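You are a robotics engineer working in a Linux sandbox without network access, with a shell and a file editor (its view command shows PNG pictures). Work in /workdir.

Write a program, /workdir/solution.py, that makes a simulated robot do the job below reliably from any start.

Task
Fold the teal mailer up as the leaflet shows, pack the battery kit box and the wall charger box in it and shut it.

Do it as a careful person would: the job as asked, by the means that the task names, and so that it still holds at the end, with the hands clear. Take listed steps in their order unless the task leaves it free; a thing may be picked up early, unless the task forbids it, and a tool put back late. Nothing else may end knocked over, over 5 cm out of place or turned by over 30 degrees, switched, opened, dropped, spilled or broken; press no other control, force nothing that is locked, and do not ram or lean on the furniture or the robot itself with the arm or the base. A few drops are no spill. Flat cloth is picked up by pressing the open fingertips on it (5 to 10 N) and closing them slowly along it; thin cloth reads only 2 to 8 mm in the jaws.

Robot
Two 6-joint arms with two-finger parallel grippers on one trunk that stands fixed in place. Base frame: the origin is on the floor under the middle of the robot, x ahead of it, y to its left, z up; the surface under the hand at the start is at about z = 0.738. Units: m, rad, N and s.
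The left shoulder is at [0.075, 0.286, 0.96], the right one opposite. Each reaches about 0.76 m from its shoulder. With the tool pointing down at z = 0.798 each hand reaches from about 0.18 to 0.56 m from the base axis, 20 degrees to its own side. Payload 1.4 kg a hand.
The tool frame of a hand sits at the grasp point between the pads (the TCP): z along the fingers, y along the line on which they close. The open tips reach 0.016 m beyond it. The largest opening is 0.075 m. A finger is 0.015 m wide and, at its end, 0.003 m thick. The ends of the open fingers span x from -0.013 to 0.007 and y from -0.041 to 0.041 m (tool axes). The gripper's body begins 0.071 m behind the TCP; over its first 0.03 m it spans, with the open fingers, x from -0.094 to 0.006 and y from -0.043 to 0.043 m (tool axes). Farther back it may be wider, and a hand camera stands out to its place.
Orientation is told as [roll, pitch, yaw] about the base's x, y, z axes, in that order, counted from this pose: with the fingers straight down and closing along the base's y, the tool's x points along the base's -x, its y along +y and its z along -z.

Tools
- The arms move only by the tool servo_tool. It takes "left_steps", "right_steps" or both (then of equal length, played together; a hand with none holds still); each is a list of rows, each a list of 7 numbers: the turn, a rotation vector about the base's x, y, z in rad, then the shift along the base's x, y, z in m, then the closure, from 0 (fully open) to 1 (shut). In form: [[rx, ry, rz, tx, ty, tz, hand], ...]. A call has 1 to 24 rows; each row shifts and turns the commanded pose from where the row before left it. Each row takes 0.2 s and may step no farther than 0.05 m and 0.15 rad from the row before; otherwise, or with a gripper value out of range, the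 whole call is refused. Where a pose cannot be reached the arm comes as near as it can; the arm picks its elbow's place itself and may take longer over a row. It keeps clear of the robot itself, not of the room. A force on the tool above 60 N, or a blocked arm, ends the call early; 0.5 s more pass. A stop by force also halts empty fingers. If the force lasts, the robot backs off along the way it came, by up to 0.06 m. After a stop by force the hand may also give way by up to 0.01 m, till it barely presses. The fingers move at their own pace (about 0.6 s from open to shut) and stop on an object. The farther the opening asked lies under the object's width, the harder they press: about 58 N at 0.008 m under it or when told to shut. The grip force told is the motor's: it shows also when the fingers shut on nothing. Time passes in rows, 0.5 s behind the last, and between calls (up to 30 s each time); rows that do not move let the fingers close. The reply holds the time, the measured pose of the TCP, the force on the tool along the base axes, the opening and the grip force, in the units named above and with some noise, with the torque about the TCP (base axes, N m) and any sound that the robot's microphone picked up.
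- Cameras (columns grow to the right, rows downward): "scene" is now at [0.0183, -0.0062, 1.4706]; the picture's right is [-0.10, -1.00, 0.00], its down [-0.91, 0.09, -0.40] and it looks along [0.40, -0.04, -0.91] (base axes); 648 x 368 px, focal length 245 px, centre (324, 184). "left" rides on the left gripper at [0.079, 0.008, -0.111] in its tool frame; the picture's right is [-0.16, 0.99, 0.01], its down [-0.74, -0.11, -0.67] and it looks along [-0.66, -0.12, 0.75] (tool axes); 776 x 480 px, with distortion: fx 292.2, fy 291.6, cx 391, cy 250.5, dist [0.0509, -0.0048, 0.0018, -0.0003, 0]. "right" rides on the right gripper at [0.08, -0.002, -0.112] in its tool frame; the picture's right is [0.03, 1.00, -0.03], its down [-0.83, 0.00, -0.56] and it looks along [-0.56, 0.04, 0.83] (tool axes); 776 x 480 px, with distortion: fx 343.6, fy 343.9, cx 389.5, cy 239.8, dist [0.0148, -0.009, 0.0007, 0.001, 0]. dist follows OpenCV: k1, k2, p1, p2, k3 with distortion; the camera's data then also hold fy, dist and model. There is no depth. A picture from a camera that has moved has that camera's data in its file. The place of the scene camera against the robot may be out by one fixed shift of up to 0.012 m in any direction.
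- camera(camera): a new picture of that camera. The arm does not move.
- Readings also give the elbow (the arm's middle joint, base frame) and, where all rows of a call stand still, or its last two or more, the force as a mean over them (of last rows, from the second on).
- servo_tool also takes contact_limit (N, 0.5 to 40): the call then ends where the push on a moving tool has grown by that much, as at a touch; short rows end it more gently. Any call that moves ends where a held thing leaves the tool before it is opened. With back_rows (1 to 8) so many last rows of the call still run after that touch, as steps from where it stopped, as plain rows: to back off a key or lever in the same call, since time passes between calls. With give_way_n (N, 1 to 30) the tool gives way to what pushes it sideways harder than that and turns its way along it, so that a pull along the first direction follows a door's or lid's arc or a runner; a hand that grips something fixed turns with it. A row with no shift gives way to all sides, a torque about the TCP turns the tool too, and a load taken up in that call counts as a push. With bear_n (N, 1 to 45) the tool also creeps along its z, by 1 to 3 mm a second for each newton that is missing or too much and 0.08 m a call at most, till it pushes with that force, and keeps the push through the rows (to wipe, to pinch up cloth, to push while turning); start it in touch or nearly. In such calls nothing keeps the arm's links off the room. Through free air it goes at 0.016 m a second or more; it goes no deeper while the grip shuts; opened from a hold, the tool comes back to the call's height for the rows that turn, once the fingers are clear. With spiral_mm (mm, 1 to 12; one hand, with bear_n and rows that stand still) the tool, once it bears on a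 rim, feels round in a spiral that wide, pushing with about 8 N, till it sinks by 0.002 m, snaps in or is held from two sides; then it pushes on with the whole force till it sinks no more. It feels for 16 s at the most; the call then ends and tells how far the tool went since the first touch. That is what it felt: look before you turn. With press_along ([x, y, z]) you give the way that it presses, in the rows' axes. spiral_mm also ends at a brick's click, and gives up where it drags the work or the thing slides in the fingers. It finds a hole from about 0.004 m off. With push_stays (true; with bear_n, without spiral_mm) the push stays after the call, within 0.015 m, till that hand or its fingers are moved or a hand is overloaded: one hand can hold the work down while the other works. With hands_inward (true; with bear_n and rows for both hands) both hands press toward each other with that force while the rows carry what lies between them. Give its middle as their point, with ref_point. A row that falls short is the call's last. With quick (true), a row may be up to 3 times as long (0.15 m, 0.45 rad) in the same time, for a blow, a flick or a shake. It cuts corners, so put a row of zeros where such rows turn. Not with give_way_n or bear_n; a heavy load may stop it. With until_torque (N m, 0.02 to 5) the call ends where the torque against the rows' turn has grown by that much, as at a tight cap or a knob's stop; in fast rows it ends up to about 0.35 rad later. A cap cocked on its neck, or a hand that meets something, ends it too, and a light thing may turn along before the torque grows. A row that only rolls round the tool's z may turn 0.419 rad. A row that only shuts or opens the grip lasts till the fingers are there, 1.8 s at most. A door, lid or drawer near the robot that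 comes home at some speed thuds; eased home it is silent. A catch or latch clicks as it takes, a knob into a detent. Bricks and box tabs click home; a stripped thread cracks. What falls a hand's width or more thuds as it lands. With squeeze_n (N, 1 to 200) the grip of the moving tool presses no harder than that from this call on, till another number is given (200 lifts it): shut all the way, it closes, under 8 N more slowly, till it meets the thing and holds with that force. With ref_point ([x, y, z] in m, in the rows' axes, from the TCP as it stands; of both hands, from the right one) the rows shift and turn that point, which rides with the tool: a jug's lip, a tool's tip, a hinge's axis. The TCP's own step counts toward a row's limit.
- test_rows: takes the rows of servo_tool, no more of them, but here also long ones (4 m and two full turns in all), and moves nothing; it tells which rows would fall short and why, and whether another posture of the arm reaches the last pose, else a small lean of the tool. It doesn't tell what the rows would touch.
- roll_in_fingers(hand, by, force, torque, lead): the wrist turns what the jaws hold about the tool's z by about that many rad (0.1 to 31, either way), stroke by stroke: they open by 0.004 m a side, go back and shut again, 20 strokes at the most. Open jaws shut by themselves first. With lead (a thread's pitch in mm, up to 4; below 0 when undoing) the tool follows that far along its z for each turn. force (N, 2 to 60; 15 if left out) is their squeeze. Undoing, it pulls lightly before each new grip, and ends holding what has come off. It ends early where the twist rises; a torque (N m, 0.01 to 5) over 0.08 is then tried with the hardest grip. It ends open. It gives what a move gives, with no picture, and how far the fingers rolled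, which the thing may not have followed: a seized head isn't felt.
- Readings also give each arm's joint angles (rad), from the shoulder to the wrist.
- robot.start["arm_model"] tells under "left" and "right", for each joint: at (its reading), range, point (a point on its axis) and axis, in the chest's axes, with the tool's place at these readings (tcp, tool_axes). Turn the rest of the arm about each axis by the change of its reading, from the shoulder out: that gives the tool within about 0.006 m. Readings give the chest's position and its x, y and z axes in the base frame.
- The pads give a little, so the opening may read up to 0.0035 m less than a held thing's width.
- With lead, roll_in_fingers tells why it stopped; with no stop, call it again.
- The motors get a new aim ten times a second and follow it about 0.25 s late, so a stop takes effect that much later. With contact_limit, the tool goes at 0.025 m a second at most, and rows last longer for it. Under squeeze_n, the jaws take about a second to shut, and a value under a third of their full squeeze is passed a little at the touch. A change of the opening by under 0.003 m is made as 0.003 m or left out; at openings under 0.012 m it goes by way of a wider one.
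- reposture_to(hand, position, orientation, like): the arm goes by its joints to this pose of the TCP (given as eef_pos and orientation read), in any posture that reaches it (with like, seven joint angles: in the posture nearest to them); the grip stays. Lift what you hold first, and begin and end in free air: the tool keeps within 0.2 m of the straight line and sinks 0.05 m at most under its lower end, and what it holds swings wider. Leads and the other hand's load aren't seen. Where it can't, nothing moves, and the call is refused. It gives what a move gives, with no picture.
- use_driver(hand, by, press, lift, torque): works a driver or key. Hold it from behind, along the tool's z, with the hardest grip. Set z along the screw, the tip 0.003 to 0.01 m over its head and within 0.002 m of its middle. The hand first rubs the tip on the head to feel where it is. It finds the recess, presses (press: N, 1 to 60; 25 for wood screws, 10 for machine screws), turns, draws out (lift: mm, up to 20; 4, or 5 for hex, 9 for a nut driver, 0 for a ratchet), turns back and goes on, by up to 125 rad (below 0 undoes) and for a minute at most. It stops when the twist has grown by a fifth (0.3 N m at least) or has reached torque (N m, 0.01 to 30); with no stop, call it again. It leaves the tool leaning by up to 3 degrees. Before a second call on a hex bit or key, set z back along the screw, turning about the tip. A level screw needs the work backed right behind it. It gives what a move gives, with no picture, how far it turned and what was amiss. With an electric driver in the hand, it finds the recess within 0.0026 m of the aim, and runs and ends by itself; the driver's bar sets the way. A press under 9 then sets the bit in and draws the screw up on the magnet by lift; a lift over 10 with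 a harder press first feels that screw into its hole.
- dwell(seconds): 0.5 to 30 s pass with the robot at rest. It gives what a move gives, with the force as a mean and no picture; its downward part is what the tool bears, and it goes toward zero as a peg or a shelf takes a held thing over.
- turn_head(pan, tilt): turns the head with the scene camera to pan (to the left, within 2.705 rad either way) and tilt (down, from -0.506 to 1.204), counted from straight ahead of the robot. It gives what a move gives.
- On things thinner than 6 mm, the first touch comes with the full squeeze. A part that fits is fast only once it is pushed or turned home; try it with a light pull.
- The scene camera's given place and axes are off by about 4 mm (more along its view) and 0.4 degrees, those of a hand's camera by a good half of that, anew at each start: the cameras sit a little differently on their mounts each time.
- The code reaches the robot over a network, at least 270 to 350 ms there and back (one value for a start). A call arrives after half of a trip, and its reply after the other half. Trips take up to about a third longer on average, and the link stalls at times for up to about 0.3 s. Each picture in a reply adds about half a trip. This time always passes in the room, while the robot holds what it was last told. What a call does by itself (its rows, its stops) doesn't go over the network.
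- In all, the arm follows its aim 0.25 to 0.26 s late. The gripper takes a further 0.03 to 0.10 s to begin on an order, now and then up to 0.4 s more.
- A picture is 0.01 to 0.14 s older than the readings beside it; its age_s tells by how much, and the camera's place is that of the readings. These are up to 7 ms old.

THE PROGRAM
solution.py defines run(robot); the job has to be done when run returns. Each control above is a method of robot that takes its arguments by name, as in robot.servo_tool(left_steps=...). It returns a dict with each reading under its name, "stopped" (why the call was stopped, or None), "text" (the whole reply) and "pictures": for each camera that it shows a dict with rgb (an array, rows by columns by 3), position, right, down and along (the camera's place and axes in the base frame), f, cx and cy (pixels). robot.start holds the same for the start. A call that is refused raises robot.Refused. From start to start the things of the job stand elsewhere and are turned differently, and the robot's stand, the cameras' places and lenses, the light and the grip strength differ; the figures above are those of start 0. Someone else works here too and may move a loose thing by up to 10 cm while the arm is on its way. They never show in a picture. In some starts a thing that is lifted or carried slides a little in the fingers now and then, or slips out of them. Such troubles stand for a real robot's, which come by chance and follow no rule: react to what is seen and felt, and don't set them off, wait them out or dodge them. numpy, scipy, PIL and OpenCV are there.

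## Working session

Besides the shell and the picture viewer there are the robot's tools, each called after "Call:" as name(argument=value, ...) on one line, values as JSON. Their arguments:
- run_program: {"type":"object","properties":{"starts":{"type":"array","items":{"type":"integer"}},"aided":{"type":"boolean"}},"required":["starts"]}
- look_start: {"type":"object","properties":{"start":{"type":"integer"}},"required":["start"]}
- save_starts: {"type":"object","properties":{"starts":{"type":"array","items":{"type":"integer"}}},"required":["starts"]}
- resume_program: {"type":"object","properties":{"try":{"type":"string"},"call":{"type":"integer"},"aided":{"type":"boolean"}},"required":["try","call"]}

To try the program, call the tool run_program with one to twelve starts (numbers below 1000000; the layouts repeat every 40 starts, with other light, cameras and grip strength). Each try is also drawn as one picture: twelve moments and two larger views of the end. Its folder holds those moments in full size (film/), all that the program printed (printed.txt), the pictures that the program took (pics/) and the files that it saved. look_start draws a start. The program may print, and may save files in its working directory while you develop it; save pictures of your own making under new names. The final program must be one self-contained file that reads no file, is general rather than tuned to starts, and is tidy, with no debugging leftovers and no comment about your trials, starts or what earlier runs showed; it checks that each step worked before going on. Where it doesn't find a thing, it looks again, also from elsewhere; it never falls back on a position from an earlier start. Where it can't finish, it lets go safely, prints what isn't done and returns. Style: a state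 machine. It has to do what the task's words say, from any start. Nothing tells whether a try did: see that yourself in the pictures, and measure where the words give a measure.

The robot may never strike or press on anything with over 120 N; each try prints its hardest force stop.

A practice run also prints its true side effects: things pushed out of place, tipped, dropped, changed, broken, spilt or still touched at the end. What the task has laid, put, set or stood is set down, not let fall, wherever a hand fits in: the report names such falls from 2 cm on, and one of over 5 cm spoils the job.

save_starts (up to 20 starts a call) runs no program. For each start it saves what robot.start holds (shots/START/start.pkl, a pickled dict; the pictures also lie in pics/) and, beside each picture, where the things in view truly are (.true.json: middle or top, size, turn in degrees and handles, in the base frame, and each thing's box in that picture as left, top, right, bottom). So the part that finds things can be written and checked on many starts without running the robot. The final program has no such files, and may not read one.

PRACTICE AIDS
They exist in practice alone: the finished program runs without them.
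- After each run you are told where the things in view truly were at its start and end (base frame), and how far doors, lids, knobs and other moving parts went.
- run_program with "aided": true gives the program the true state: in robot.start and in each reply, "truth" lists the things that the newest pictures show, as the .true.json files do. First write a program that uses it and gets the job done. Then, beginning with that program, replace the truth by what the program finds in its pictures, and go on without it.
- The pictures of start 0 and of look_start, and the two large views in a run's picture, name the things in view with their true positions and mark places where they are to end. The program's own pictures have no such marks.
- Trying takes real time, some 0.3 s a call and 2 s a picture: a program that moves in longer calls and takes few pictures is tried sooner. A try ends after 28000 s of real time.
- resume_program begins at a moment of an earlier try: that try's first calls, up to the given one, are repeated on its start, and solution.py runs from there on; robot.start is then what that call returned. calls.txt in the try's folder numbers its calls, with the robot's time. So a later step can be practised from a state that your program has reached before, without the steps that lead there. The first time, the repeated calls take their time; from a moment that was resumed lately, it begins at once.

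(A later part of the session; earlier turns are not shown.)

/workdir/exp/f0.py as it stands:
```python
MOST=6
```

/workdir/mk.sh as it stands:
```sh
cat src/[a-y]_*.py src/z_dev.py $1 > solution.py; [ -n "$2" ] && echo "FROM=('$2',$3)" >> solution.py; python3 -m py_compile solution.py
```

```bash
cd /workdir && cat src/m_job.py
```

```text
# ---------------------------------------------------------------- looking and handling

TABLE_ABOUT = 0.738


class Cramped(Trouble):
    """There is no room for a motion."""


class Moved(Trouble):
    """A thing no longer lies where it was seen."""


def hidden_creases(m):
    """The creases that can hardly be seen under a side wall that is rolled over, or that the latched sides hold fast."""
    fast = ["front", "back", "left outer", "right outer"] if all(map(m.latched, HANDS)) else []
    return fast + [name for side in HANDS if m.angles[side + " outer"] > 30 for name in side_parts(side)[1 if m.rolled(side) else 3:]]


def doubts(m, changed=()):
    """How far the mailer may be off from what is known of it."""
    fast = [name for side in HANDS if m.latched(side) for name in (side + " outer", "front", "back")]
    fast += ["lid"] if m.angles["lid"] > 25 else []
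    creases = [0.5 if name in hidden_creases(m) else 12 if name in changed else 1.5 if name in fast else 6 if m.angles[name] > 6 else 2
               for name in NAMES[1:]]
    return spread(0.008, 0.05, creases, tilt=0.1 if 3 < m.angles["back"] < 35 else 0.002)


def track_mailer(views, states):
    """Fit the mailer to pictures after a step that was to lead it through these states, and may have stopped short."""
    changed = [name for name in NAMES[1:] if np.ptp([state.angles[name] for state in states]) > 4]

    def best(guesses, *others):
        return max([*others, *(Sighting(views, guess, doubts(guess, changed)) for guess in guesses)],
                   key=lambda seen: (max(seen.mailer.angles.values()) < 140, seen.score))

    def differ(a, b):
        return np.abs(a.stack - b.stack)[:, :3, :3].max() > 0.25 or np.abs(a.place - b.place)[:3, 3].max() > 0.015

    guesses = []
    for state in states[::-1]:
        rocked = [state.lying(), state.lying(state.angles["back"])] if 3 < state.angles["back"] < 70 else [state]
        guesses += [guess for guess in rocked if all(differ(guess, other) for other in guesses)]
    seen = best(guesses)
    for share, turn in ((0.5, 45), (0.35, 180)):
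        if seen.share() < share:
            seen = best([search_mailer(views[-1], guess, turn) for guess in {states[0], states[-1]}], seen)
    for crease in NAMES[1:]:
        shares = [seen.share(name, unseen=crease not in changed) for name in NAMES if crease in (name, PANELS[name].parent)]
        if min(shares) < 0.4 and crease not in hidden_creases(seen.mailer):
            angle = seen.best_angle(crease)
            if abs(angle - seen.mailer.angles[crease]) > 7:
                seen = best([seen.mailer.bent({crease: angle})], seen)
    if max(state.angles["lid"] for state in states) > 25:
        lid, likeness = lid_angle(seen)
        if likeness > 0.8:
            changed = ["flap"]
            return best([seen.mailer.bent({"lid": lid, "flap": flap, **wings}) for flap in (50, 70, 90, 105)
                         for wings in ({}, {side + " wing": 88 for side in HANDS})])
    return best([seen.mailer])


def pairs(m, motion, hold, hands=HANDS):
    return [{hand: partial(motion, m.lying()), OTHER[hand]: partial(hold, m)} for hand in hands]


def parts(paths, first, last):
    return {path.hand: path.stops[first:last] for path in paths}


class Worker:
    """Keeps track of the mailer and the boxes, and carries motions out."""

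    def __init__(self, robot):
        self.rig = Rig(robot)
        self.arms = self.rig.arms
        self.planner = Planner(self.arms)
        self.things = self.planner.things
        self.mailer = None
        self.table = None
        self.calibrated_at = None
        self.handling = None
        self.holder = None
        self.passed = []
        self.latching = set()
        self.clicked = set()
        self.filled = False
        self.leeway = 0.005

    @property
    def cartons(self):
        return [self.things[name] for name in CARTONS if name in self.things]

    def best_fit(self, choices, tries):
        """Paths for the choice of motions that fits the room best, and their lack of room."""
        fits = []
        for scatter in (0, 0.5, 0.7, 0.7)[:tries]:
            for motions in choices:
                fits.append(self.planner.fit(motions, scatter))
            paths, lack, _ = min(fits, key=lambda fit: fit[2])
            if lack < 0.004:
                break
        return paths, lack

    def plan(self, *choices, limit=0.016, tries=4):
        paths, lack = self.best_fit(choices, tries)
        if lack > limit:
            raise Cramped("there is no room for a motion")
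        return paths

    def travel(self, goals, openings=None):
        """Bring the arms to these joint angles and openings, one after the other."""
        openings = dict.fromkeys(HANDS, 0.0) | (openings or {})

        def go(hand, q):
            arm = self.arms[hand]
            if np.allclose(q, arm.goal_q, atol=1e-3) and arm.opening == openings[hand]:
                return True
            room = self.planner.lacks(self.planner.bodies(hand, arm.goal_q, openings[hand]), self.mailer).max() < 0.002
            for opening in dict.fromkeys([openings[hand]] * int(room) + [arm.opening]):
                route = self.planner.route(hand, q, opening, self.mailer)
                if route:
                    self.rig.open_to(hand, opening)
                    if not opening and not arm.cargo and arm.width > 0.0012:
                        raise Trouble("the fingers have caught something")
                    self.rig.swing({hand: route})
                    self.rig.open_to(hand, openings[hand])
                    return True
            return False

        waiting = [hand for hand, q in goals.items() if not go(hand, q)]
        if waiting and (waiting[1:] or len(goals) == 1) and not np.any(self.arms[OTHER[waiting[0]]].push):
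            go(OTHER[waiting[0]], self.arms[OTHER[waiting[0]]].rest)
        if not all(go(hand, goals[hand]) for hand in waiting):
            raise Trouble("an arm finds no free way")

    def approach(self, paths):
        self.travel({path.hand: path.joints[0] for path in paths}, {path.hand: path.stops[0].opening for path in paths})

    def follow(self, path, first=1, last=None, holder=None):
        """Go along a part of a path; the holding hand braces against the push. Card that proves stiff is pushed harder."""
        stops = path.stops[first:last]
        cuts = [0] + [k + 1 for k, stop in enumerate(stops[:-1]) if stop.exact or stop.then] + [len(stops)]
        for a, b in zip(cuts, cuts[1:]):
            moves, end = {path.hand: stops[a:b]}, stops[b - 1]
            if holder:
                held = holder.stops[-1]
                moves[holder.hand] = [replace(held, force=held.force - np.multiply(stop.force, [0.5, 0.5, 0]))
                                      for stop in stops[a:b]]
            self.passed += [stop.mailer for stop in stops[a:b]]
            self.rig.move(moves)
            if end.then:
                getattr(self.rig, end.then)(path.hand, end)
            elif end.exact and np.any(end.force):
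                self.rig.press_on(path.hand)
                gain = np.linalg.norm(self.arms[path.hand].push) / np.linalg.norm(end.force)
                stops = [replace(stop, force=np.multiply(stop.force, gain)) for stop in stops]
            elif end.exact:
                self.rig.arrive(path.hand)

    def hold(self, holder):
        self.approach([holder])
        self.check_stayed()
        self.follow(holder)
        self.holder = holder.hand

    def let_go(self, holder):
        self.holder = None
        self.rig.move({holder.hand: holder.stops[-2::-1]})

    def withdraw(self):
        """Let go and draw each hand back along its fingers, as far as there is room."""
        holder, self.holder = self.holder, None
        for hand in sorted(HANDS, key=lambda hand: hand == holder):
            self.rig.relax(None if hand == holder else holder)
            arm = self.arms[hand]
            ways = 0.3 * EZ - 0.8 * arm.goal[:3, 2], EZ + 0.1 * EX
            for back, way in product((0.11, 0.08, 0.05, 0.025), ways) if arm.tip[2, 3] < self.planner.table + 0.25 else ():
                stop = Stop(pose(back * way) @ arm.goal, arm.opening)
                q, miss = arm.solve(stop.pose, arm.goal_q)
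                bodies = self.planner.bodies(hand, q, arm.opening)
                if max(miss - 0.01, 0.015 - deck_gap(bodies[1]), self.planner.lack_between(bodies, self.planner.bodies(OTHER[hand]))) < 0.005:
                    self.rig.move({hand: [stop]})
                    break

    def find_blank(self):
        """Find the flat blank from the head; the level that it lies on tells how the head's camera sits."""
        for pan in (0.1, 0.5, -0.3):
            self.rig.call("turn_head", pan=pan, tilt=1.05)
            view = self.rig.look("scene")
            view.cov = np.diag(np.repeat([0.002, 0.007], 3) ** 2)
            seen = Sighting([view], search_mailer(view, Mailer(pose([0.4, 0.1, TABLE_ABOUT]))), spread(0.01, 0.05, 0.1, 0.01))
            seen = Sighting([view], seen.mailer.lying(), spread(0.005, 0.02, 0.1, 0.01))
            if seen.share() > 0.55:
                self.rig.scene_fix = self.rig.scene_fix @ inv(view.pose) @ seen.cameras[0]
                view.pose = seen.cameras[0]
                self.mailer = Mailer(seen.mailer.lying().place)
                self.planner.table = self.mailer.place[2, 3] - HALF_CARD
                return view
        raise Trouble("the flat mailer is not to be seen")

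    def calibrate(self):
        """Learn each arm's errors from how the flat blank looks in its camera."""
        for hand, arm in self.arms.items():
            for figures in SURVEY:
                paths, lack, _ = self.planner.fit({hand: partial(survey, self.mailer, *figures)})
                if lack > 0.005:
                    continue
                self.approach(paths)
                seen = Sighting([self.rig.look(hand)], self.mailer, spread(1e-5, 1e-5, 0.01, 1e-5, 1e-5))
                if seen.counts[0] > 50 and seen.share() > 0.55:
                    arm.calibrate(seen.cameras[0], seen.cov[-6:, -6:])
            self.travel({hand: arm.rest})
            if len(arm.sightings) < 4:
                raise Trouble("a hand's camera does not find the mailer")
        self.calibrated_at = self.mailer.place

    def spot_cartons(self, views, sought=None):
        """Note where the boxes lie; gives the names of those that no view shows.

        Unless a box is sought, it only counts if it is seen clearly and near to where it was."""
        missing = []
        for name in CARTONS:
            known = name != sought and self.things.get(name)
            found = [(misfit, carton) for view in views for misfit, carton in search_carton(view, name, self.mailer, self.planner.table)
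                     if not known or (misfit < 0.25 and np.linalg.norm(gap(known.place, carton.place)[0]) < 0.16)]
            if found:
                self.things[name] = min(found, key=lambda pair: pair[0])[1]
            else:
                missing.append(name)
        return missing

    def seek(self, name):
        """Look for a box with the hands' cameras, first where it was last seen."""
        spots = [self.things[name].place[:2, 3]] if name in self.things else []
        for x, y in spots + [(x, y) for y in (-0.15, -0.4, 0.1, 0.4) for x in (0.35, 0.55)]:
            hand = "right" if y < 0.15 else "left"
            with suppress(Trouble):
                self.approach(self.plan({hand: partial(look_at, self.mailer, np.array([x, y, self.planner.table]), 330, 70)}))
                if name not in self.spot_cartons([self.rig.look("scene"), self.rig.look(hand)], name):
                    self.handling = None
                    return
        raise Trouble(f"the {name} is not to be found")

    def see(self):
        """See how the mailer and the boxes are now."""
        views = [self.rig.look(name) for name in (*HANDS, "scene")]
        seen = track_mailer(views, [*self.passed, self.mailer])
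        if seen.share() < 0.35:
            raise Trouble("the mailer does not look as it should")
        m = seen.mailer.lying(seen.mailer.tilt * (seen.mailer.tilt > 2))
        self.clicked |= self.latching if self.rig.clicks else set()
        for side in filter(m.rolled, HANDS):
            m = m.bent(dict(zip(side_parts(side), [90] * 5 if side in self.clicked else [88, 50, 105, 90, 90])))
        self.clicked = set(filter(m.latched, HANDS))
        if self.clicked:
            upright = 86 + 2 * len(self.clicked)
            m = m.bent({"front": upright, "back": upright, "lid": m.angles["lid"] + m.angles["back"] - upright})
        self.mailer = Mailer(pose((self.planner.table + HALF_CARD - m.hinge[2]) * EZ) @ m.place, m.angles)
        if not self.filled:
            self.spot_cartons(views[::-1])

    def observe(self, expected=None):
        """Step back and look."""
        self.passed.insert(0, self.mailer)
        self.mailer = expected or self.mailer
        self.approach(self.plan({hand: partial(watch, self.mailer) for hand in HANDS}, limit=0.05))
        for hand in HANDS:
            self.rig.fix_aim(hand)
        self.see()
        self.passed = []

    def check_stayed(self):
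        """Make sure that nobody has moved the mailer while the arms were on their way."""
        seen = Sighting([self.rig.look("scene")], self.mailer, doubts(self.mailer))
        shift, turn = gap(self.mailer.place, seen.mailer.place)
        if len(seen.fits) > 25 and (seen.share() < 0.35 or max(np.linalg.norm(shift), abs(turn[2]) / 8) > self.leeway):
            self.leeway += 0.003
            raise Moved("the mailer has been moved")

    def begin(self, *choices):
        paths = self.plan(*choices)
        self.approach(paths[::-1])
        self.check_stayed()
        return paths

    def fold(self, motion, hold, hands=HANDS):
        """One of these hands makes the motion while the other holds the mailer."""
        work, holder = self.plan(*pairs(self.mailer, motion, hold, hands))
        self.hold(holder)
        self.mailer = holder.stops[-1].mailer
        self.approach([work])
        self.rig.clicks, self.latching = 0, {work.hand} if motion is fold_side else set()
        held = sum(stop.held for stop in work.stops)
        try:
            self.follow(work, last=held, holder=holder)
        finally:
            if motion is fold_side:
                self.passed.append(self.mailer.bent(dict(zip(side_parts(work.hand), SPRUNG_SIDE))))
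            if motion is tuck_flap:
                self.passed.append(self.mailer.bent(MISSED_TUCK))
        self.let_go(holder)
        if work.stops[held:]:
            self.follow(work, held)
        self.observe(work.stops[-1].mailer)

    def flatten(self):
        """Tip the mailer back onto its base."""
        holder, = self.plan(*({hand: partial(hold_base, self.mailer)} for hand in HANDS))
        self.hold(holder)
        self.let_go(holder)
        self.observe(self.mailer.lying())
< truncated lines 315-346 >
...      self.things[name] = found = found.facing(guess.heading)
            if np.linalg.norm((spot_of(found) - spot_of(guess))[:2]) < 0.012 and np.cos(found.heading - guess.heading) > 0.98:
                return self.plan({hand: partial(motion, found)}, tries=1)[0]
        raise Moved(f"the {name} has been moved")

    def fits(self, hand, carton, goal, packing):
        return self.planner.fit({hand: partial(shift_carton, self.mailer, goal, packing, carton)})[1] < 0.006

    def grips(self, hand, carton, packing=False):
        """The box, turned each way that the hand can take it."""
        away = unit(carton.place[:2, 3] - SHOULDER[hand])
        return [end for end in map(carton.facing, (carton.heading, carton.heading + np.pi))
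                if end.place[:2, 0] @ away > -0.3 and self.fits(hand, end, end.place, packing)]

    def beside(self, carton):
        return taken(self.mailer, [other for other in self.cartons if other is not carton])

    def carry(self, name, goals_for):
        """Carry a box to the first that suits of a hand's goals; a box that can't be gripped is drawn nearer instead."""
        carton, gripped = self.things[name], False
        distance = {hand: np.linalg.norm(carton.place[:2, 3] - SHOULDER[hand]) for hand in HANDS}
        for hand in sorted(HANDS, key=lambda hand: distance[hand] + 0.1 * SIDE[hand]):
            if stretch(hand, spot_of(carton)[None])[0] > 0.11:
                continue
            self.travel({OTHER[hand]: self.arms[OTHER[hand]].rest})
            ends = self.grips(hand, carton)
            gripped |= bool(ends)
            for goal in goals_for(hand) if ends else ():
                packing = self.mailer.contains(goal[:3, 3])
                for end in ends:
                    if self.fits(hand, end, goal, packing):
                        self.handling, self.things[name] = name, end
                        self.move_carton(hand, name, partial(shift_carton, self.mailer, goal, packing))
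                        return self.seek(name)
        hand = min(HANDS, key=distance.get)
        if gripped and distance[hand] < 0.45:
            raise Cramped(f"the {name} can't be carried to its place")
        self.travel({OTHER[hand]: self.arms[OTHER[hand]].rest})
        motion, goal = draw_carton, nearer_spot(carton, hand, self.table, self.beside(carton))
        if carton.place[0, 3] < 0.26:
            motion, goal = nudge_carton, pose((0.28 - carton.place[0, 3]) * EX) @ carton.place
        self.handling = name
        self.follow(self.reach_carton(hand, name, partial(motion, self.mailer, goal)))
        self.things[name] = replace(carton, place=goal)
        return self.seek(name)

    def move_carton(self, hand, name, motion):
        rig, arm = self.rig, self.arms[hand]
        path = self.reach_carton(hand, name, motion)
        over, _, around, above, there = path.stops
        self.follow(path, last=3)
        rig.open_to(hand, 0, squeeze_n=7)
        carton = self.things[name]
        if abs(arm.width - carton.size[1]) > 0.008:
            raise Trouble(f"the fingers have missed the {name}")
        arm.cargo = replace(self.things.pop(name), place=inv(around.pose) @ carton.place)
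        try:
            rig.move({hand: [replace(over, opening=0)]})
            self.travel({hand: path.joints[3]})
            rig.settle([hand])
            self.check_stayed()
        except Trouble:
            if abs(arm.width - carton.size[1]) < 0.008:
                self.travel({hand: path.joints[0]})
                self.set_down(hand, around, over)
            raise
        else:
            self.set_down(hand, there, above)
        finally:
            if arm.cargo:
                self.things[name], arm.cargo = replace(carton, place=pose([*arm.tip[:2, 3], self.table.z])), None

    def set_down(self, hand, there, above):
        rig, arm = self.rig, self.arms[hand]
        rig.move({hand: [there.shifted(0.012 * EZ, opening=0, exact=False)]})
        rig.settle([hand])
        rig.move({hand: [there.shifted(-0.001 * EZ, opening=0, speed=0.03)]})
        carton, arm.cargo = arm.cargo, None
        self.things[carton.name] = replace(carton, place=there.pose @ carton.place)
        rig.open_to(hand, there.opening, squeeze_n=200)
        rig.move({hand: [above]})


# ---------------------------------------------------------------- the job

class Stuck(Exception):
    """A step has been tried too often."""


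class Job(Worker):
    """A state machine. Each state checks its step against what was last seen and names the next state;
    after anything is done to the mailer, the checks begin again from the first."""

    def __init__(self, robot):
        super().__init__(robot)
        self.tries = Counter()
        self.state = "survey"

    def count(self, step, most=6):
        self.tries[step] += 1
        if self.tries[step] > most:
            raise Stuck(f"{step} did not work")

    def attempt(self, motion, hold, side=None):
        self.count(f"{side or ''} {motion.__name__}".strip().replace("_", " "))
        with self.needing_room():
            self.fold(motion, hold, [side] if side else HANDS)
        return "clear"

    @contextmanager
    def needing_room(self):
        """A step that finds no room gets the mailer moved elsewhere."""
        self.tries["sliding the mailer"] = 0
        try:
            yield
        except Cramped:
            self.shun_spot(10)
            raise

    def shun_spot(self, weight):
        self.table.snags[self.mailer.flat][tuple(spot_of(self.mailer))] += weight

    def choose_spot(self):
        """The best spot for the mailer; while it is flat, the first folds are planned there beforehand."""
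        m, snags = self.mailer.lying(), self.table.snags[True]
        while (spot := tuple(best_spot(m, self.table))) not in snags and m.flat and len(snags) < 20:
            boxes, there = {name: self.things.pop(name) for name in CARTONS}, Mailer(m.place).at(*spot)
            lack = max(self.best_fit(choices, 1)[1] for choices in (pairs(there, lift_front, hold_back_middle),
                                                                    pairs(there.tipped(8), raise_front, hold_back)))
            snags[spot] = np.clip((lack - 0.005) / 0.002, 0, 4) ** 2
            self.things.update(boxes)
        return np.array(spot)

    def packing_goals(self, carton, side, hand):
        """The box's place in the mailer or, if the hand can't take it at the slant for that, places where it can."""
        if self.grips(hand, carton, True):
            return [self.mailer.place @ pose([0.002, side * (0.06 - carton.size[1] / 2), HALF_CARD])]
        spots = parking_spots(carton, hand, self.table, taken(self.mailer, []) - 0.08, self.beside(carton))
        return (spot for spot in spots if self.grips(hand, replace(carton, place=spot), True))

    def survey(self):
        self.count("finding the things")
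        self.rig.swing({hand: [arm.rest] for hand, arm in self.arms.items()})
        view = self.find_blank()
        missing = self.spot_cartons([view])
        self.calibrate()
        for name in missing:
            self.seek(name)
        self.table = self.things["surroundings"] = Table(view, self.mailer, self.cartons)
        return "clear"

    def clear(self):
        """Put the boxes out of the way of the folding."""
        if all(map(self.mailer.latched, HANDS)):
            return "finish" if self.mailer.closed else "place"
        zone = working_zone(self.mailer, self.table, self.choose_spot())
        for carton in sorted(self.cartons, key=lambda carton: carton.place[0, 3]):
            spots = partial(parking_spots, carton, table=self.table, zone=zone, others=self.beside(carton))
            now, best = crowding(carton, [spot_of(carton), spot_of(replace(carton, place=spots("right")[0]))], zone)
            step = f"moving the {carton.name} aside"
            if now > best + (0.04 if self.tries[step] else 0.005) and self.tries[step] < 6:
                self.count(step)
                self.carry(carton.name, spots)
                return "clear"
        return "place"

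    def place(self):
        """Slide the mailer to where both hands can work on it."""
        m = self.mailer.lying()
        spot = self.choose_spot()
        now, best = awkwardness(m, self.table, np.array([spot_of(m), spot]))
        slides, off = self.tries["sliding the mailer"], np.linalg.norm((spot - spot_of(m)) * [1, 0.6, 0.15])
        fragile = self.mailer.tilt > 10 or m.tucked or (self.filled and m.angles["lid"] > 25 and not self.tries["tuck flap"])
        if now > best + 2 + slides ** 2 and off > 0.008 + 0.003 * slides and slides < 5 and not fragile:
            self.count("sliding the mailer")
            self.slide_mailer(spot)
            return "clear"
        if max(m.angles.values()) < 4 and np.linalg.norm(gap(self.calibrated_at, m.place)[0]) > 0.08:
            self.travel({hand: arm.rest for hand, arm in self.arms.items()})
            self.mailer = Mailer(m.place)
            self.calibrate()
        return "walls"

    def walls(self):
        angles = self.mailer.angles
        if angles["back"] < 3 and angles["front"] < 25:
            side = "left" if self.mailer.heading < 0 else "right"
            bent = [side for side in (side, OTHER[side]) if angles[side + " front ear"] > 6]
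            if not bent and 2 * self.tries["lift front"] > self.tries[side + " lift ear"]:
                return self.attempt(lift_ear, hold_inside, side)
            return self.attempt(lift_front, hold_back_middle, *bent[:1])
        if self.mailer.flat:
            self.attempt(raise_front, hold_back)
            # A lid that has not come up was caught under the leaflet's edge.
            self.table.margin += 0.012 * (self.mailer.angles["back"] < 12 and self.mailer.angles["front"] > 25)
            return "clear"
        if self.mailer.tilt > 4:
            self.count("laying the base flat")
            self.flatten()
            return "clear"
        if angles["back"] < 35:
            return self.attempt(raise_back, hold_base)
        for wall, motion, hold in (("back", crease_back, hold_side), ("front", crease_front, hold_side)):
            if angles[wall] < 86 - 4 * self.tries["crease " + wall] and max(angles[f"{side} {wall} ear"] for side in HANDS) < 45:
                return self.attempt(motion, hold)
        return "ears"

    def ears(self):
        for side in HANDS:
            for ear, motion in ((" back ear", crease_back_ear), (" front ear", twist_front_ear)):
                if self.mailer.angles[side + ear] < 66 and self.mailer.angles[side + " outer"] < 20:
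                    return self.attempt(motion, hold_side, side)
        return "sides"

    def sides(self):
        m = self.mailer
        tries = {side: self.tries[side + " fold side"] for side in HANDS if not m.latched(side)}
        if len(tries) == 1 and m.angles["lid"] > 3 + 2 * sum(self.tries[side + " lean lid"] for side in HANDS):
            return self.attempt(lean_lid, hold_wall, *tries)
        for side in tries:
            outer, top, inner = (m.angles[name] for name in side_parts(side)[:3])
            edge = m.point(side + " inner", 0, SIDE[side] * 250)[2] - m.place[2, 3]
            if edge < 0.015 + 0.003 * (tries[side] - self.tries[side + " lift side"] // 2) and outer < 30:
                return self.attempt(lift_side, hold_inside, side)
            if outer < 32 and top + inner > 60:
                return self.attempt(pull_side, hold_inside, side)
        for side in tries:
            for wall, motion in (("front", stand_front), ("back", stand_back)):
                if len(tries) == 2 and m.angles[wall] < 80 and self.tries["stand " + wall] <= tries[side]:
                    return self.attempt(motion, hold_inside)
            return self.attempt(fold_side, hold_inside, side)
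        return "flaps" if self.filled else "pack"

    def pack(self):
        m = self.mailer
        near, far = sorted(self.cartons, key=lambda carton: np.linalg.norm(gap(carton.place, m.place)[0]))
        for carton, other in ((near, far), (far, near)):
            if not m.contains(carton.points(FLANKS)):
                self.count(f"packing the {carton.name}", 8)
                mine, others = (apply(inv(m.place), box.place[:3, 3])[1] for box in (carton, other))
                side = np.sign(mine * (not m.contains(other.place[:3, 3])) - others)
                with self.needing_room():
                    self.carry(carton.name, partial(self.packing_goals, carton, side))
                return "clear"
        self.filled = True
        for carton in self.cartons:
            del self.things[carton.name]
        return "flaps"

    def flaps(self):
        angles = self.mailer.angles
        if angles["lid"] < 25:
            for side in HANDS:
                if angles[side + " wing"] < 38:
                    return self.attempt(twist_wing, hold_wall, side)
            if angles["flap"] < 36:
                return self.attempt(twist_flap, hold_wall)
        return "shut"

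    def shut(self):
        m = self.mailer
        if m.angles["lid"] < 25:
            self.count("leading the wings in")
            paths = self.begin({hand: partial(lead_wings, m) for hand in HANDS})
            self.passed += [stop.mailer for stop in paths[0].stops]
            self.rig.move(parts(paths, 1, 2))
            self.rig.settle(HANDS)
            self.rig.move(parts(paths, 2, None))
            self.observe(paths[0].stops[-1].mailer.bent({"lid": 45}))
            return "clear"
        if m.tucked:
            self.count("pressing the lid shut")
            path, = self.begin(*({hand: partial(press_lid, m)} for hand in HANDS))
            self.follow(path)
            self.observe(path.stops[-1].mailer)
            return "clear"
        return self.attempt(lift_lid if m.angles["lid"] > 58 else tuck_flap, hold_rim)

    def recover(self):
        """Let go, step back and look again."""
        self.count("recovering", 24)
        self.withdraw()
        if not self.table:
            return "survey"
        with suppress(Trouble):
            self.see()
        self.observe()
        if self.handling:
            self.seek(self.handling)
        return "clear"

    def finish(self):
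        self.travel({hand: arm.rest for hand, arm in self.arms.items()})
        return "done"

    def give_up(self):
        with suppress(Trouble):
            self.withdraw()
            if self.mailer:
                self.finish()
        return "done"

    def step(self):
        try:
            self.state = getattr(self, self.state)()
        except Stuck as why:
            print(f"Not done: {why}, so the mailer is not folded, packed and shut.")
            self.state = "give_up"
        except Trouble as why:
            print(f"In state {self.state}: {why}")
            self.state = "recover"


def run(robot):
    job = Job(robot)
    while job.state != "done":
        job.step()
```

```bash
cd /workdir && sh mk.sh exp/f0.py && cat src/b_arm.py
```

```text
# ---------------------------------------------------------------- arms

JOINTS = [0, 1, 3, 4, 5, 6]
TOOL_DOWN = np.diag([-1.0, 1.0, -1.0])
TIP = pose([0, 0, 0.016])
WIDE = 75.0
EASY = np.array([0.16, 0.16, 0.43, 0.16, 0.3, 0.16])
STIFFNESS = np.array([80.0, 80, 80, 10, 10, 10])

# An arm's errors: joint zeros, base pose, sag under load, link lengths, play, camera mount.
ZERO, BASE, SAG, LENGTH, PLAY, MOUNT = (slice(0, 6), slice(6, 12), slice(12, 18), slice(18, 21),
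                                        slice(21, 27), slice(27, 33))
ERROR_MEAN = np.r_[np.zeros(12), 0, 0.001, 0.0005, 0.007, 0.007, 0.005, np.zeros(3), np.full(6, -0.0015),
                   np.zeros(6)]
ERROR_SPREAD = np.r_[0.02, 0.02, 0.02, 0.05, 0.04, 0.04, np.full(3, 0.012), np.full(3, 0.015),
                     1e-6, 0.001, 0.002, 0.005, 0.005, 0.005, np.full(3, 0.005), np.full(6, 0.0012),
                     0.002, 0.002, 0.003, np.full(3, 0.004)]


def finger_balls():
    """Balls (x, y, z, radius) that fill one shut finger, in the fingertip's frame."""
    balls = []
    for depth in (1, 4, 7, 11, 16, 22, 29, 37, 46, 56, 67, 78):
        thick = np.interp(depth, [0, 20, 50, 70], [2, 7.5, 21, 29])
        back = np.interp(depth, [0, 51, 62, 70], [-7, -50, -68, -92])
        radius = min(thick / 2, 6)
        for x in np.linspace(6 - radius, back + radius, 3 + depth // 12):
            balls += [(x, y, -depth, radius) for y in {radius, thick - radius}]
    return np.array(balls) * MM


FINGER = finger_balls()
PALM = np.array([(x, y, -97, 11) for x in np.linspace(-83, -5, 5) for y in np.linspace(-37, 37, 5)]
                + [(-44, 0, z, 30) for z in range(-125, -190, -15)] + [(-80, 0, -114, 17)]) * MM
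DECK = np.array([[-0.2, -0.45, 0.795], [0.15, 0.45, 0.855]])
SHOULDER = {hand: np.array([0.06, 0.3 * side]) for hand, side in SIDE.items()}
POSTS = np.array([(*spot, z, 0.06) for spot in SHOULDER.values() for z in (0.87, 0.92, 0.97)]
                 + [(0, 0, z, 0.05) for z in np.arange(0.9, 1.5, 0.05)])


def fingers(opening):
    finger = FINGER + [0, opening / 2 * MM, 0, 0]
    return np.vstack([finger, finger * [1, -1, 1, 1]])


def carry(t, balls):
    return np.c_[apply(t, balls[:, :3]), balls[:, 3]]


def ball_gap(a, b):
    return (cdist(a[:, :3], b[:, :3]) - a[:, 3:] - b[:, 3]).min()


def block_gap(balls, low, high):
    outside = np.maximum(low - balls[:, :3], balls[:, :3] - high)
    return (np.linalg.norm(np.maximum(outside, 0), axis=1) + np.minimum(outside.max(1), 0) - balls[:, 3]).min()


def deck_gap(balls):
    """How far an arm is from the robot's trunk, from the wrist on."""
    return min(block_gap(balls[:-14], *DECK), ball_gap(balls[:-14:2], POSTS))


def read_pose(reply, hand):
    turn = Rotation.from_euler("xyz", reply[hand + "_orientation"]).as_matrix()
    return pose(reply[hand + "_eef_pos"], turn @ TOOL_DOWN)


class Arm:
    """Kinematics of one arm, what is known of its errors, and how its soft joints trail their aim."""

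    def __init__(self, start, hand):
        model = start["arm_model"][hand]
        self.hand = hand
        chest = np.round(start["chest position"], 3)
        self.q0 = np.array(model["at"])[JOINTS]
        self.points = np.array(model["point"])[JOINTS] + chest
        self.axes = unit(np.array(model["axis"])[JOINTS])
        self.low, self.high = np.array(model["range"])[JOINTS].T
        self.tcp0 = pose(model["tcp"] + chest, Rotation.from_matrix(np.array(model["tool_axes"]).T).as_matrix())
        self.mount = inv(read_pose(start, hand)) @ picture_pose(start["pictures"][hand])
        self.errors = ERROR_MEAN.copy()
        self.sightings = []
        self.q = self.q0.copy()
        self.goal_q = self.q0.copy()
        self.aim_q = self.q0.copy()
        self.aim = self.tcp0.copy()
        self.aim_known = True
        self.way = np.zeros(6)
        self.trim = np.zeros(6)
        self.push = np.zeros(3)
        self.push_at = np.zeros(3)
        self.opening = WIDE
        self.cargo = None
        # The lag of each joint is linear in (1, load, way, way * |load|).
        self.lag = np.zeros((6, 4))
        self.lag[:, 2] = [0.006, 0.008, 0.008, 0.018, 0.014, 0.012]
        self.lag[1:3, 3] = 0.0013
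        spread = [[0.004, 1e-6, 0.004, 1e-6]] + [[0.004, 0.001, 0.004, 0.0007]] * 2 + [[0.005, 0.01, 0.007, 0.01]] * 3
        self.lag_cov = np.array([np.diag(s) ** 2 for s in spread])
        self.take(start)
        aside = pose([0.27, SIDE[hand] * 0.5, 0.96], attitude(SIDE[hand] * 20, 10))
        self.rest = self.reach(aside)[0]

    def take(self, reply):
        rough = np.array(reply[self.hand + "_joint angles"])[JOINTS]
        tcp, jac = self.jacobian(rough)
        shift, turn = gap(tcp, read_pose(reply, self.hand))
        weight = np.r_[np.full(3, 1 / 0.0001), np.full(3, 1 / 0.0005)]
        rows = np.vstack([jac * weight[:, None], np.eye(6) / 0.001])
        self.q = rough + np.linalg.lstsq(rows, np.r_[np.r_[shift, turn] * weight, np.zeros(6)], rcond=None)[0]
        self.force = np.array(reply.get(self.hand + "_mean force", reply[self.hand + "_force"]))
        self.width = reply[self.hand + "_width"]

    def chain(self, q):
        rot, shift = np.eye(3), np.zeros(3)
        points, axes = np.zeros((6, 3)), np.zeros((6, 3))
        for j in range(6):
            points[j], axes[j] = rot @ self.points[j] + shift, rot @ self.axes[j]
            rot = rot @ rotv(self.axes[j] * (q[j] - self.q0[j]))
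            shift = points[j] - rot @ self.points[j]
        return pose(shift, rot) @ self.tcp0, points, axes

    def jacobian(self, q):
        tcp, points, axes = self.chain(q)
        return tcp, np.vstack([cross(axes, tcp[:3, 3] - points).T, axes.T])

    def load(self, q, push=(0, 0, 0)):
        """The torque at each joint of the arm's own weight and of a push with the fingertips."""
        tcp, p, axes = self.chain(q)
        mass = np.array([0, 1.5, 1.0, 0.45, 0.4, 0.75])
        centre = np.array([p[0], (p[1] + p[2]) / 2, (p[2] + p[3]) / 2, p[4], p[5], apply(tcp, [-0.035, 0, -0.09])])
        moment = np.cumsum((mass[:, None] * centre)[::-1], 0)[::-1] - np.cumsum(mass[::-1])[::-1, None] * p
        weight = 9.81 * (moment[:, 0] * axes[:, 1] - moment[:, 1] * axes[:, 0])
        return weight - cross(axes, apply(tcp @ TIP, self.push_at) - p) @ push

    def true_tcp(self, q, way, errors=None, load=None):
        e = self.errors if errors is None else errors
        load = self.load(q, self.push) if load is None else load
        tcp, p, _ = self.chain(q + e[ZERO] + e[SAG] * load + e[PLAY] * way)
        tcp[:3, 3] += e[LENGTH] @ (p[[2, 3, 5]] - p[[1, 2, 3]]) - self.points[0]
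        return pose(self.points[0] + e[BASE][:3], rotv(e[BASE][3:])) @ tcp

    def true_camera(self, q, way, errors=None, load=None):
        e = self.errors if errors is None else errors
        return self.true_tcp(q, way, e, load) @ self.mount @ pose(e[MOUNT][:3], rotv(e[MOUNT][3:]))

    @property
    def tip(self):
        return self.true_tcp(self.q, self.way) @ TIP

    @property
    def goal(self):
        return self.true_tcp(self.goal_q, self.way) @ TIP

    def hand_balls(self, opening):
        """Balls that fill the gripper and its camera, in the fingertips' frame."""
        case = self.mount[:3, 3] - TIP[:3, 3] - 0.011 * self.mount[:3, 2]
        stalk = np.linspace([*case, 0.006], [-0.02, 0, case[2], 0.006], 9)
        return np.vstack([fingers(opening), PALM, stalk, [(*case, 0.017)]])

    def balls(self, q, opening, push=None, at=(0, 0, 0)):
        """Balls that fill the arm; with a push, where the robot takes its aim for that to lie."""
        tcp, p, axes = self.chain(q + (self.errors[ZERO] if push is None else self.lead(q, push, at)))
        wrist = unit(p[4] - p[5] + 0.0353 * tcp[:3, 2])
        links = [(*(p[4] + u * wrist), 0.032) for u in (0.012, 0.036)]
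        links += [(*(p[3] + u * axes[3]), 0.034) for u in (-0.012, 0.012)] + [(*(p[3] + p[4]) / 2, 0.03)]
        along = unit(p[3] - p[2])
        elbow = p[2] + 0.022 * along + 0.042 * cross(along, axes[2])
        links = np.vstack([links, np.linspace([*elbow, 0.075], [*p[3], 0.025], 9)[:-1],
                           np.linspace([*p[1], 0.045], [*p[2], 0.045], 6)])
        true = self.true_tcp(q, self.way) if push is None else tcp
        return np.vstack([carry(true @ TIP, self.hand_balls(opening)), carry(true @ inv(tcp), links)])

    def solve(self, target, q, forward=None, margin=0.05):
        """Joint angles near q that bring the fingertips to the target, and by how much they miss it."""
        forward = forward or (lambda q: self.true_tcp(q, self.way) @ TIP)
        last = np.inf
        for k in range(25):
            shift, turn = gap(forward(q), target)
            miss = np.r_[shift, 0.2 * turn]
            if miss @ miss < 1e-9 or (k > 5 and abs(miss @ miss - last) < 0.02 * last):
                break
            last = miss @ miss
            jac = self.jacobian(q)[1] * np.r_[1, 1, 1, 0.2, 0.2, 0.2][:, None]
            step = jac.T @ np.linalg.solve(jac @ jac.T + 2e-5 * np.eye(6), miss)
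            q = np.clip(q + step * min(1, 0.4 / np.abs(step).max()), self.low + margin, self.high - margin)
        return q, np.sqrt(miss @ miss)

    def ideal_joints(self, target):
        """The joint angles of a faultless arm without stops for a pose of the fingertips, and how far it falls short."""
        q, p, axes = self.q0.copy(), self.points, self.axes
        centre = p[5] + axes[5] * ((p[4] - p[5]) @ axes[5])
        upper, fore, short = np.linalg.norm([p[2] - p[1], p[3] - p[2], centre - p[3]], axis=1)
        moved = target @ inv(self.tcp0 @ TIP)
        turns = [turn_about(axes[0], centre - p[0], apply(moved, centre) - p[0])]
        back = rotv(-turns[0] * axes[0])
        wrist, rot = p[0] + back @ (apply(moved, centre) - p[0]), back @ moved[:3, :3]
        along = rot @ self.tcp0[:3, 2]
        span = wrist - short * unit(along - (along @ axes[1]) * axes[1]) - p[1]
        bend = np.arccos(np.clip((span @ span - upper ** 2 - fore ** 2) / (2 * upper * fore), -0.99, 0.99))
        elbow = bend - turn_about(axes[2], p[2] - p[1], p[3] - p[2])
        turns += [turn_about(axes[1], p[2] - p[1] + rotv(elbow * axes[2]) @ (p[3] - p[2]), span), elbow]
        done = rotv(turns[1] * axes[1]) @ rotv(elbow * axes[2])
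        for j, was, wanted in ((3, cross(axes[1], self.tcp0[:3, 2]), cross(axes[1], along)), (4, self.tcp0[:3, 2], along),
                               (5, self.tcp0[:3, 0], rot @ self.tcp0[:3, 0])):
            turns.append(turn_about(axes[j], was, done.T @ wanted))
            done = done @ rotv(turns[j] * axes[j])
        middle = (self.low + self.high) / 2
        return middle + wrap(q + turns - middle), max(0, np.linalg.norm(span) - 0.995 * (upper + fore))

    def reach(self, target):
        """Joint angles for a true pose of the fingertips, and how far (about in m) it lies outside easy reach."""
        q = self.ideal_joints(target)[0]
        error = inv(self.true_tcp(q - self.errors[ZERO], self.way) @ TIP) @ self.chain(q)[0] @ TIP
        q, short = self.ideal_joints(target @ error)
        q -= self.errors[ZERO]
        return q, short + 0.05 * (EASY - np.minimum(q - self.low, self.high - q)).max()

    def solve_read(self, target, q):
        return self.solve(target, q, lambda q: self.chain(q)[0], -0.05)[0]

    def lag_terms(self, q):
        load = self.load(q)
        return np.c_[np.ones(6), load, self.way, self.way * np.abs(load)]

    def lead(self, q, push, at=(0, 0, 0)):
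        tcp, points, axes = self.chain(q)
        return cross(axes, apply(tcp @ TIP, at) - points) @ push / STIFFNESS

    def compliance(self):
        return np.array([self.jacobian(self.goal_q)[1][:3] @ self.lead(self.goal_q, axis) for axis in np.eye(3)]).T

    def row_to(self, q):
        """The aim and opening for a servo row; the aim leads the joints by their lag, so that they come to rest at q."""
        self.way = np.clip(self.way + (q - self.goal_q) / 0.003, -1, 1)
        self.goal_q = q
        lead = (self.lag_terms(q) * self.lag).sum(1) + self.trim + self.lead(q, self.push, self.push_at)
        self.aim_q = np.clip(q + lead, self.low + 0.01, self.high - 0.01)
        return self.chain(self.aim_q)[0], self.opening

    def learn_lag(self):
        terms = self.lag_terms(self.q)
        for j in np.flatnonzero(np.abs(self.way) > 0.99):
            gain = self.lag_cov[j] @ terms[j]
            gain /= terms[j] @ gain + 0.004 ** 2
            self.lag[j] += gain * np.clip(self.aim_q[j] - self.q[j] - terms[j] @ self.lag[j], -0.03, 0.03)
            self.lag_cov[j] -= np.outer(gain, terms[j] @ self.lag_cov[j])
            self.lag_cov[j, 0, 0] += 0.0005 ** 2

    def calibrate(self, camera, cov):
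        """Fit the arm's errors to the poses of its camera that this picture and the earlier ones gave."""
        whiten = np.linalg.inv(np.linalg.cholesky(cov + np.diag(np.repeat([0.0007, 0.0018], 3) ** 2)))
        self.sightings.append((self.q, self.way, self.load(self.q), camera, whiten))

        def misfit(errors):
            out = []
            for q, way, load, seen, whiten in self.sightings:
                d = inv(seen) @ self.true_camera(q, way, errors, load)
                out.append(whiten @ np.r_[d[:3, 3], logr(d[:3, :3])])
            return np.array(out)

        for k in range(5):
            now = misfit(self.errors)
            trust = np.repeat(1 / np.sqrt(1 + (now ** 2).mean(1) / (4 if k > 1 else 1e4)), 6)
            slopes = [(misfit(self.errors + 1e-3 * step) - now).ravel() / 1e-3 for step in np.diag(ERROR_SPREAD)]
            rows = np.vstack([np.array(slopes).T * trust[:, None], np.eye(len(ERROR_MEAN))])
            wanted = np.r_[-now.ravel() * trust, (ERROR_MEAN - self.errors) / ERROR_SPREAD]
            self.errors = self.errors + ERROR_SPREAD * np.linalg.lstsq(rows, wanted, rcond=None)[0]
        return np.sqrt((misfit(self.errors) ** 2).mean(1))
```

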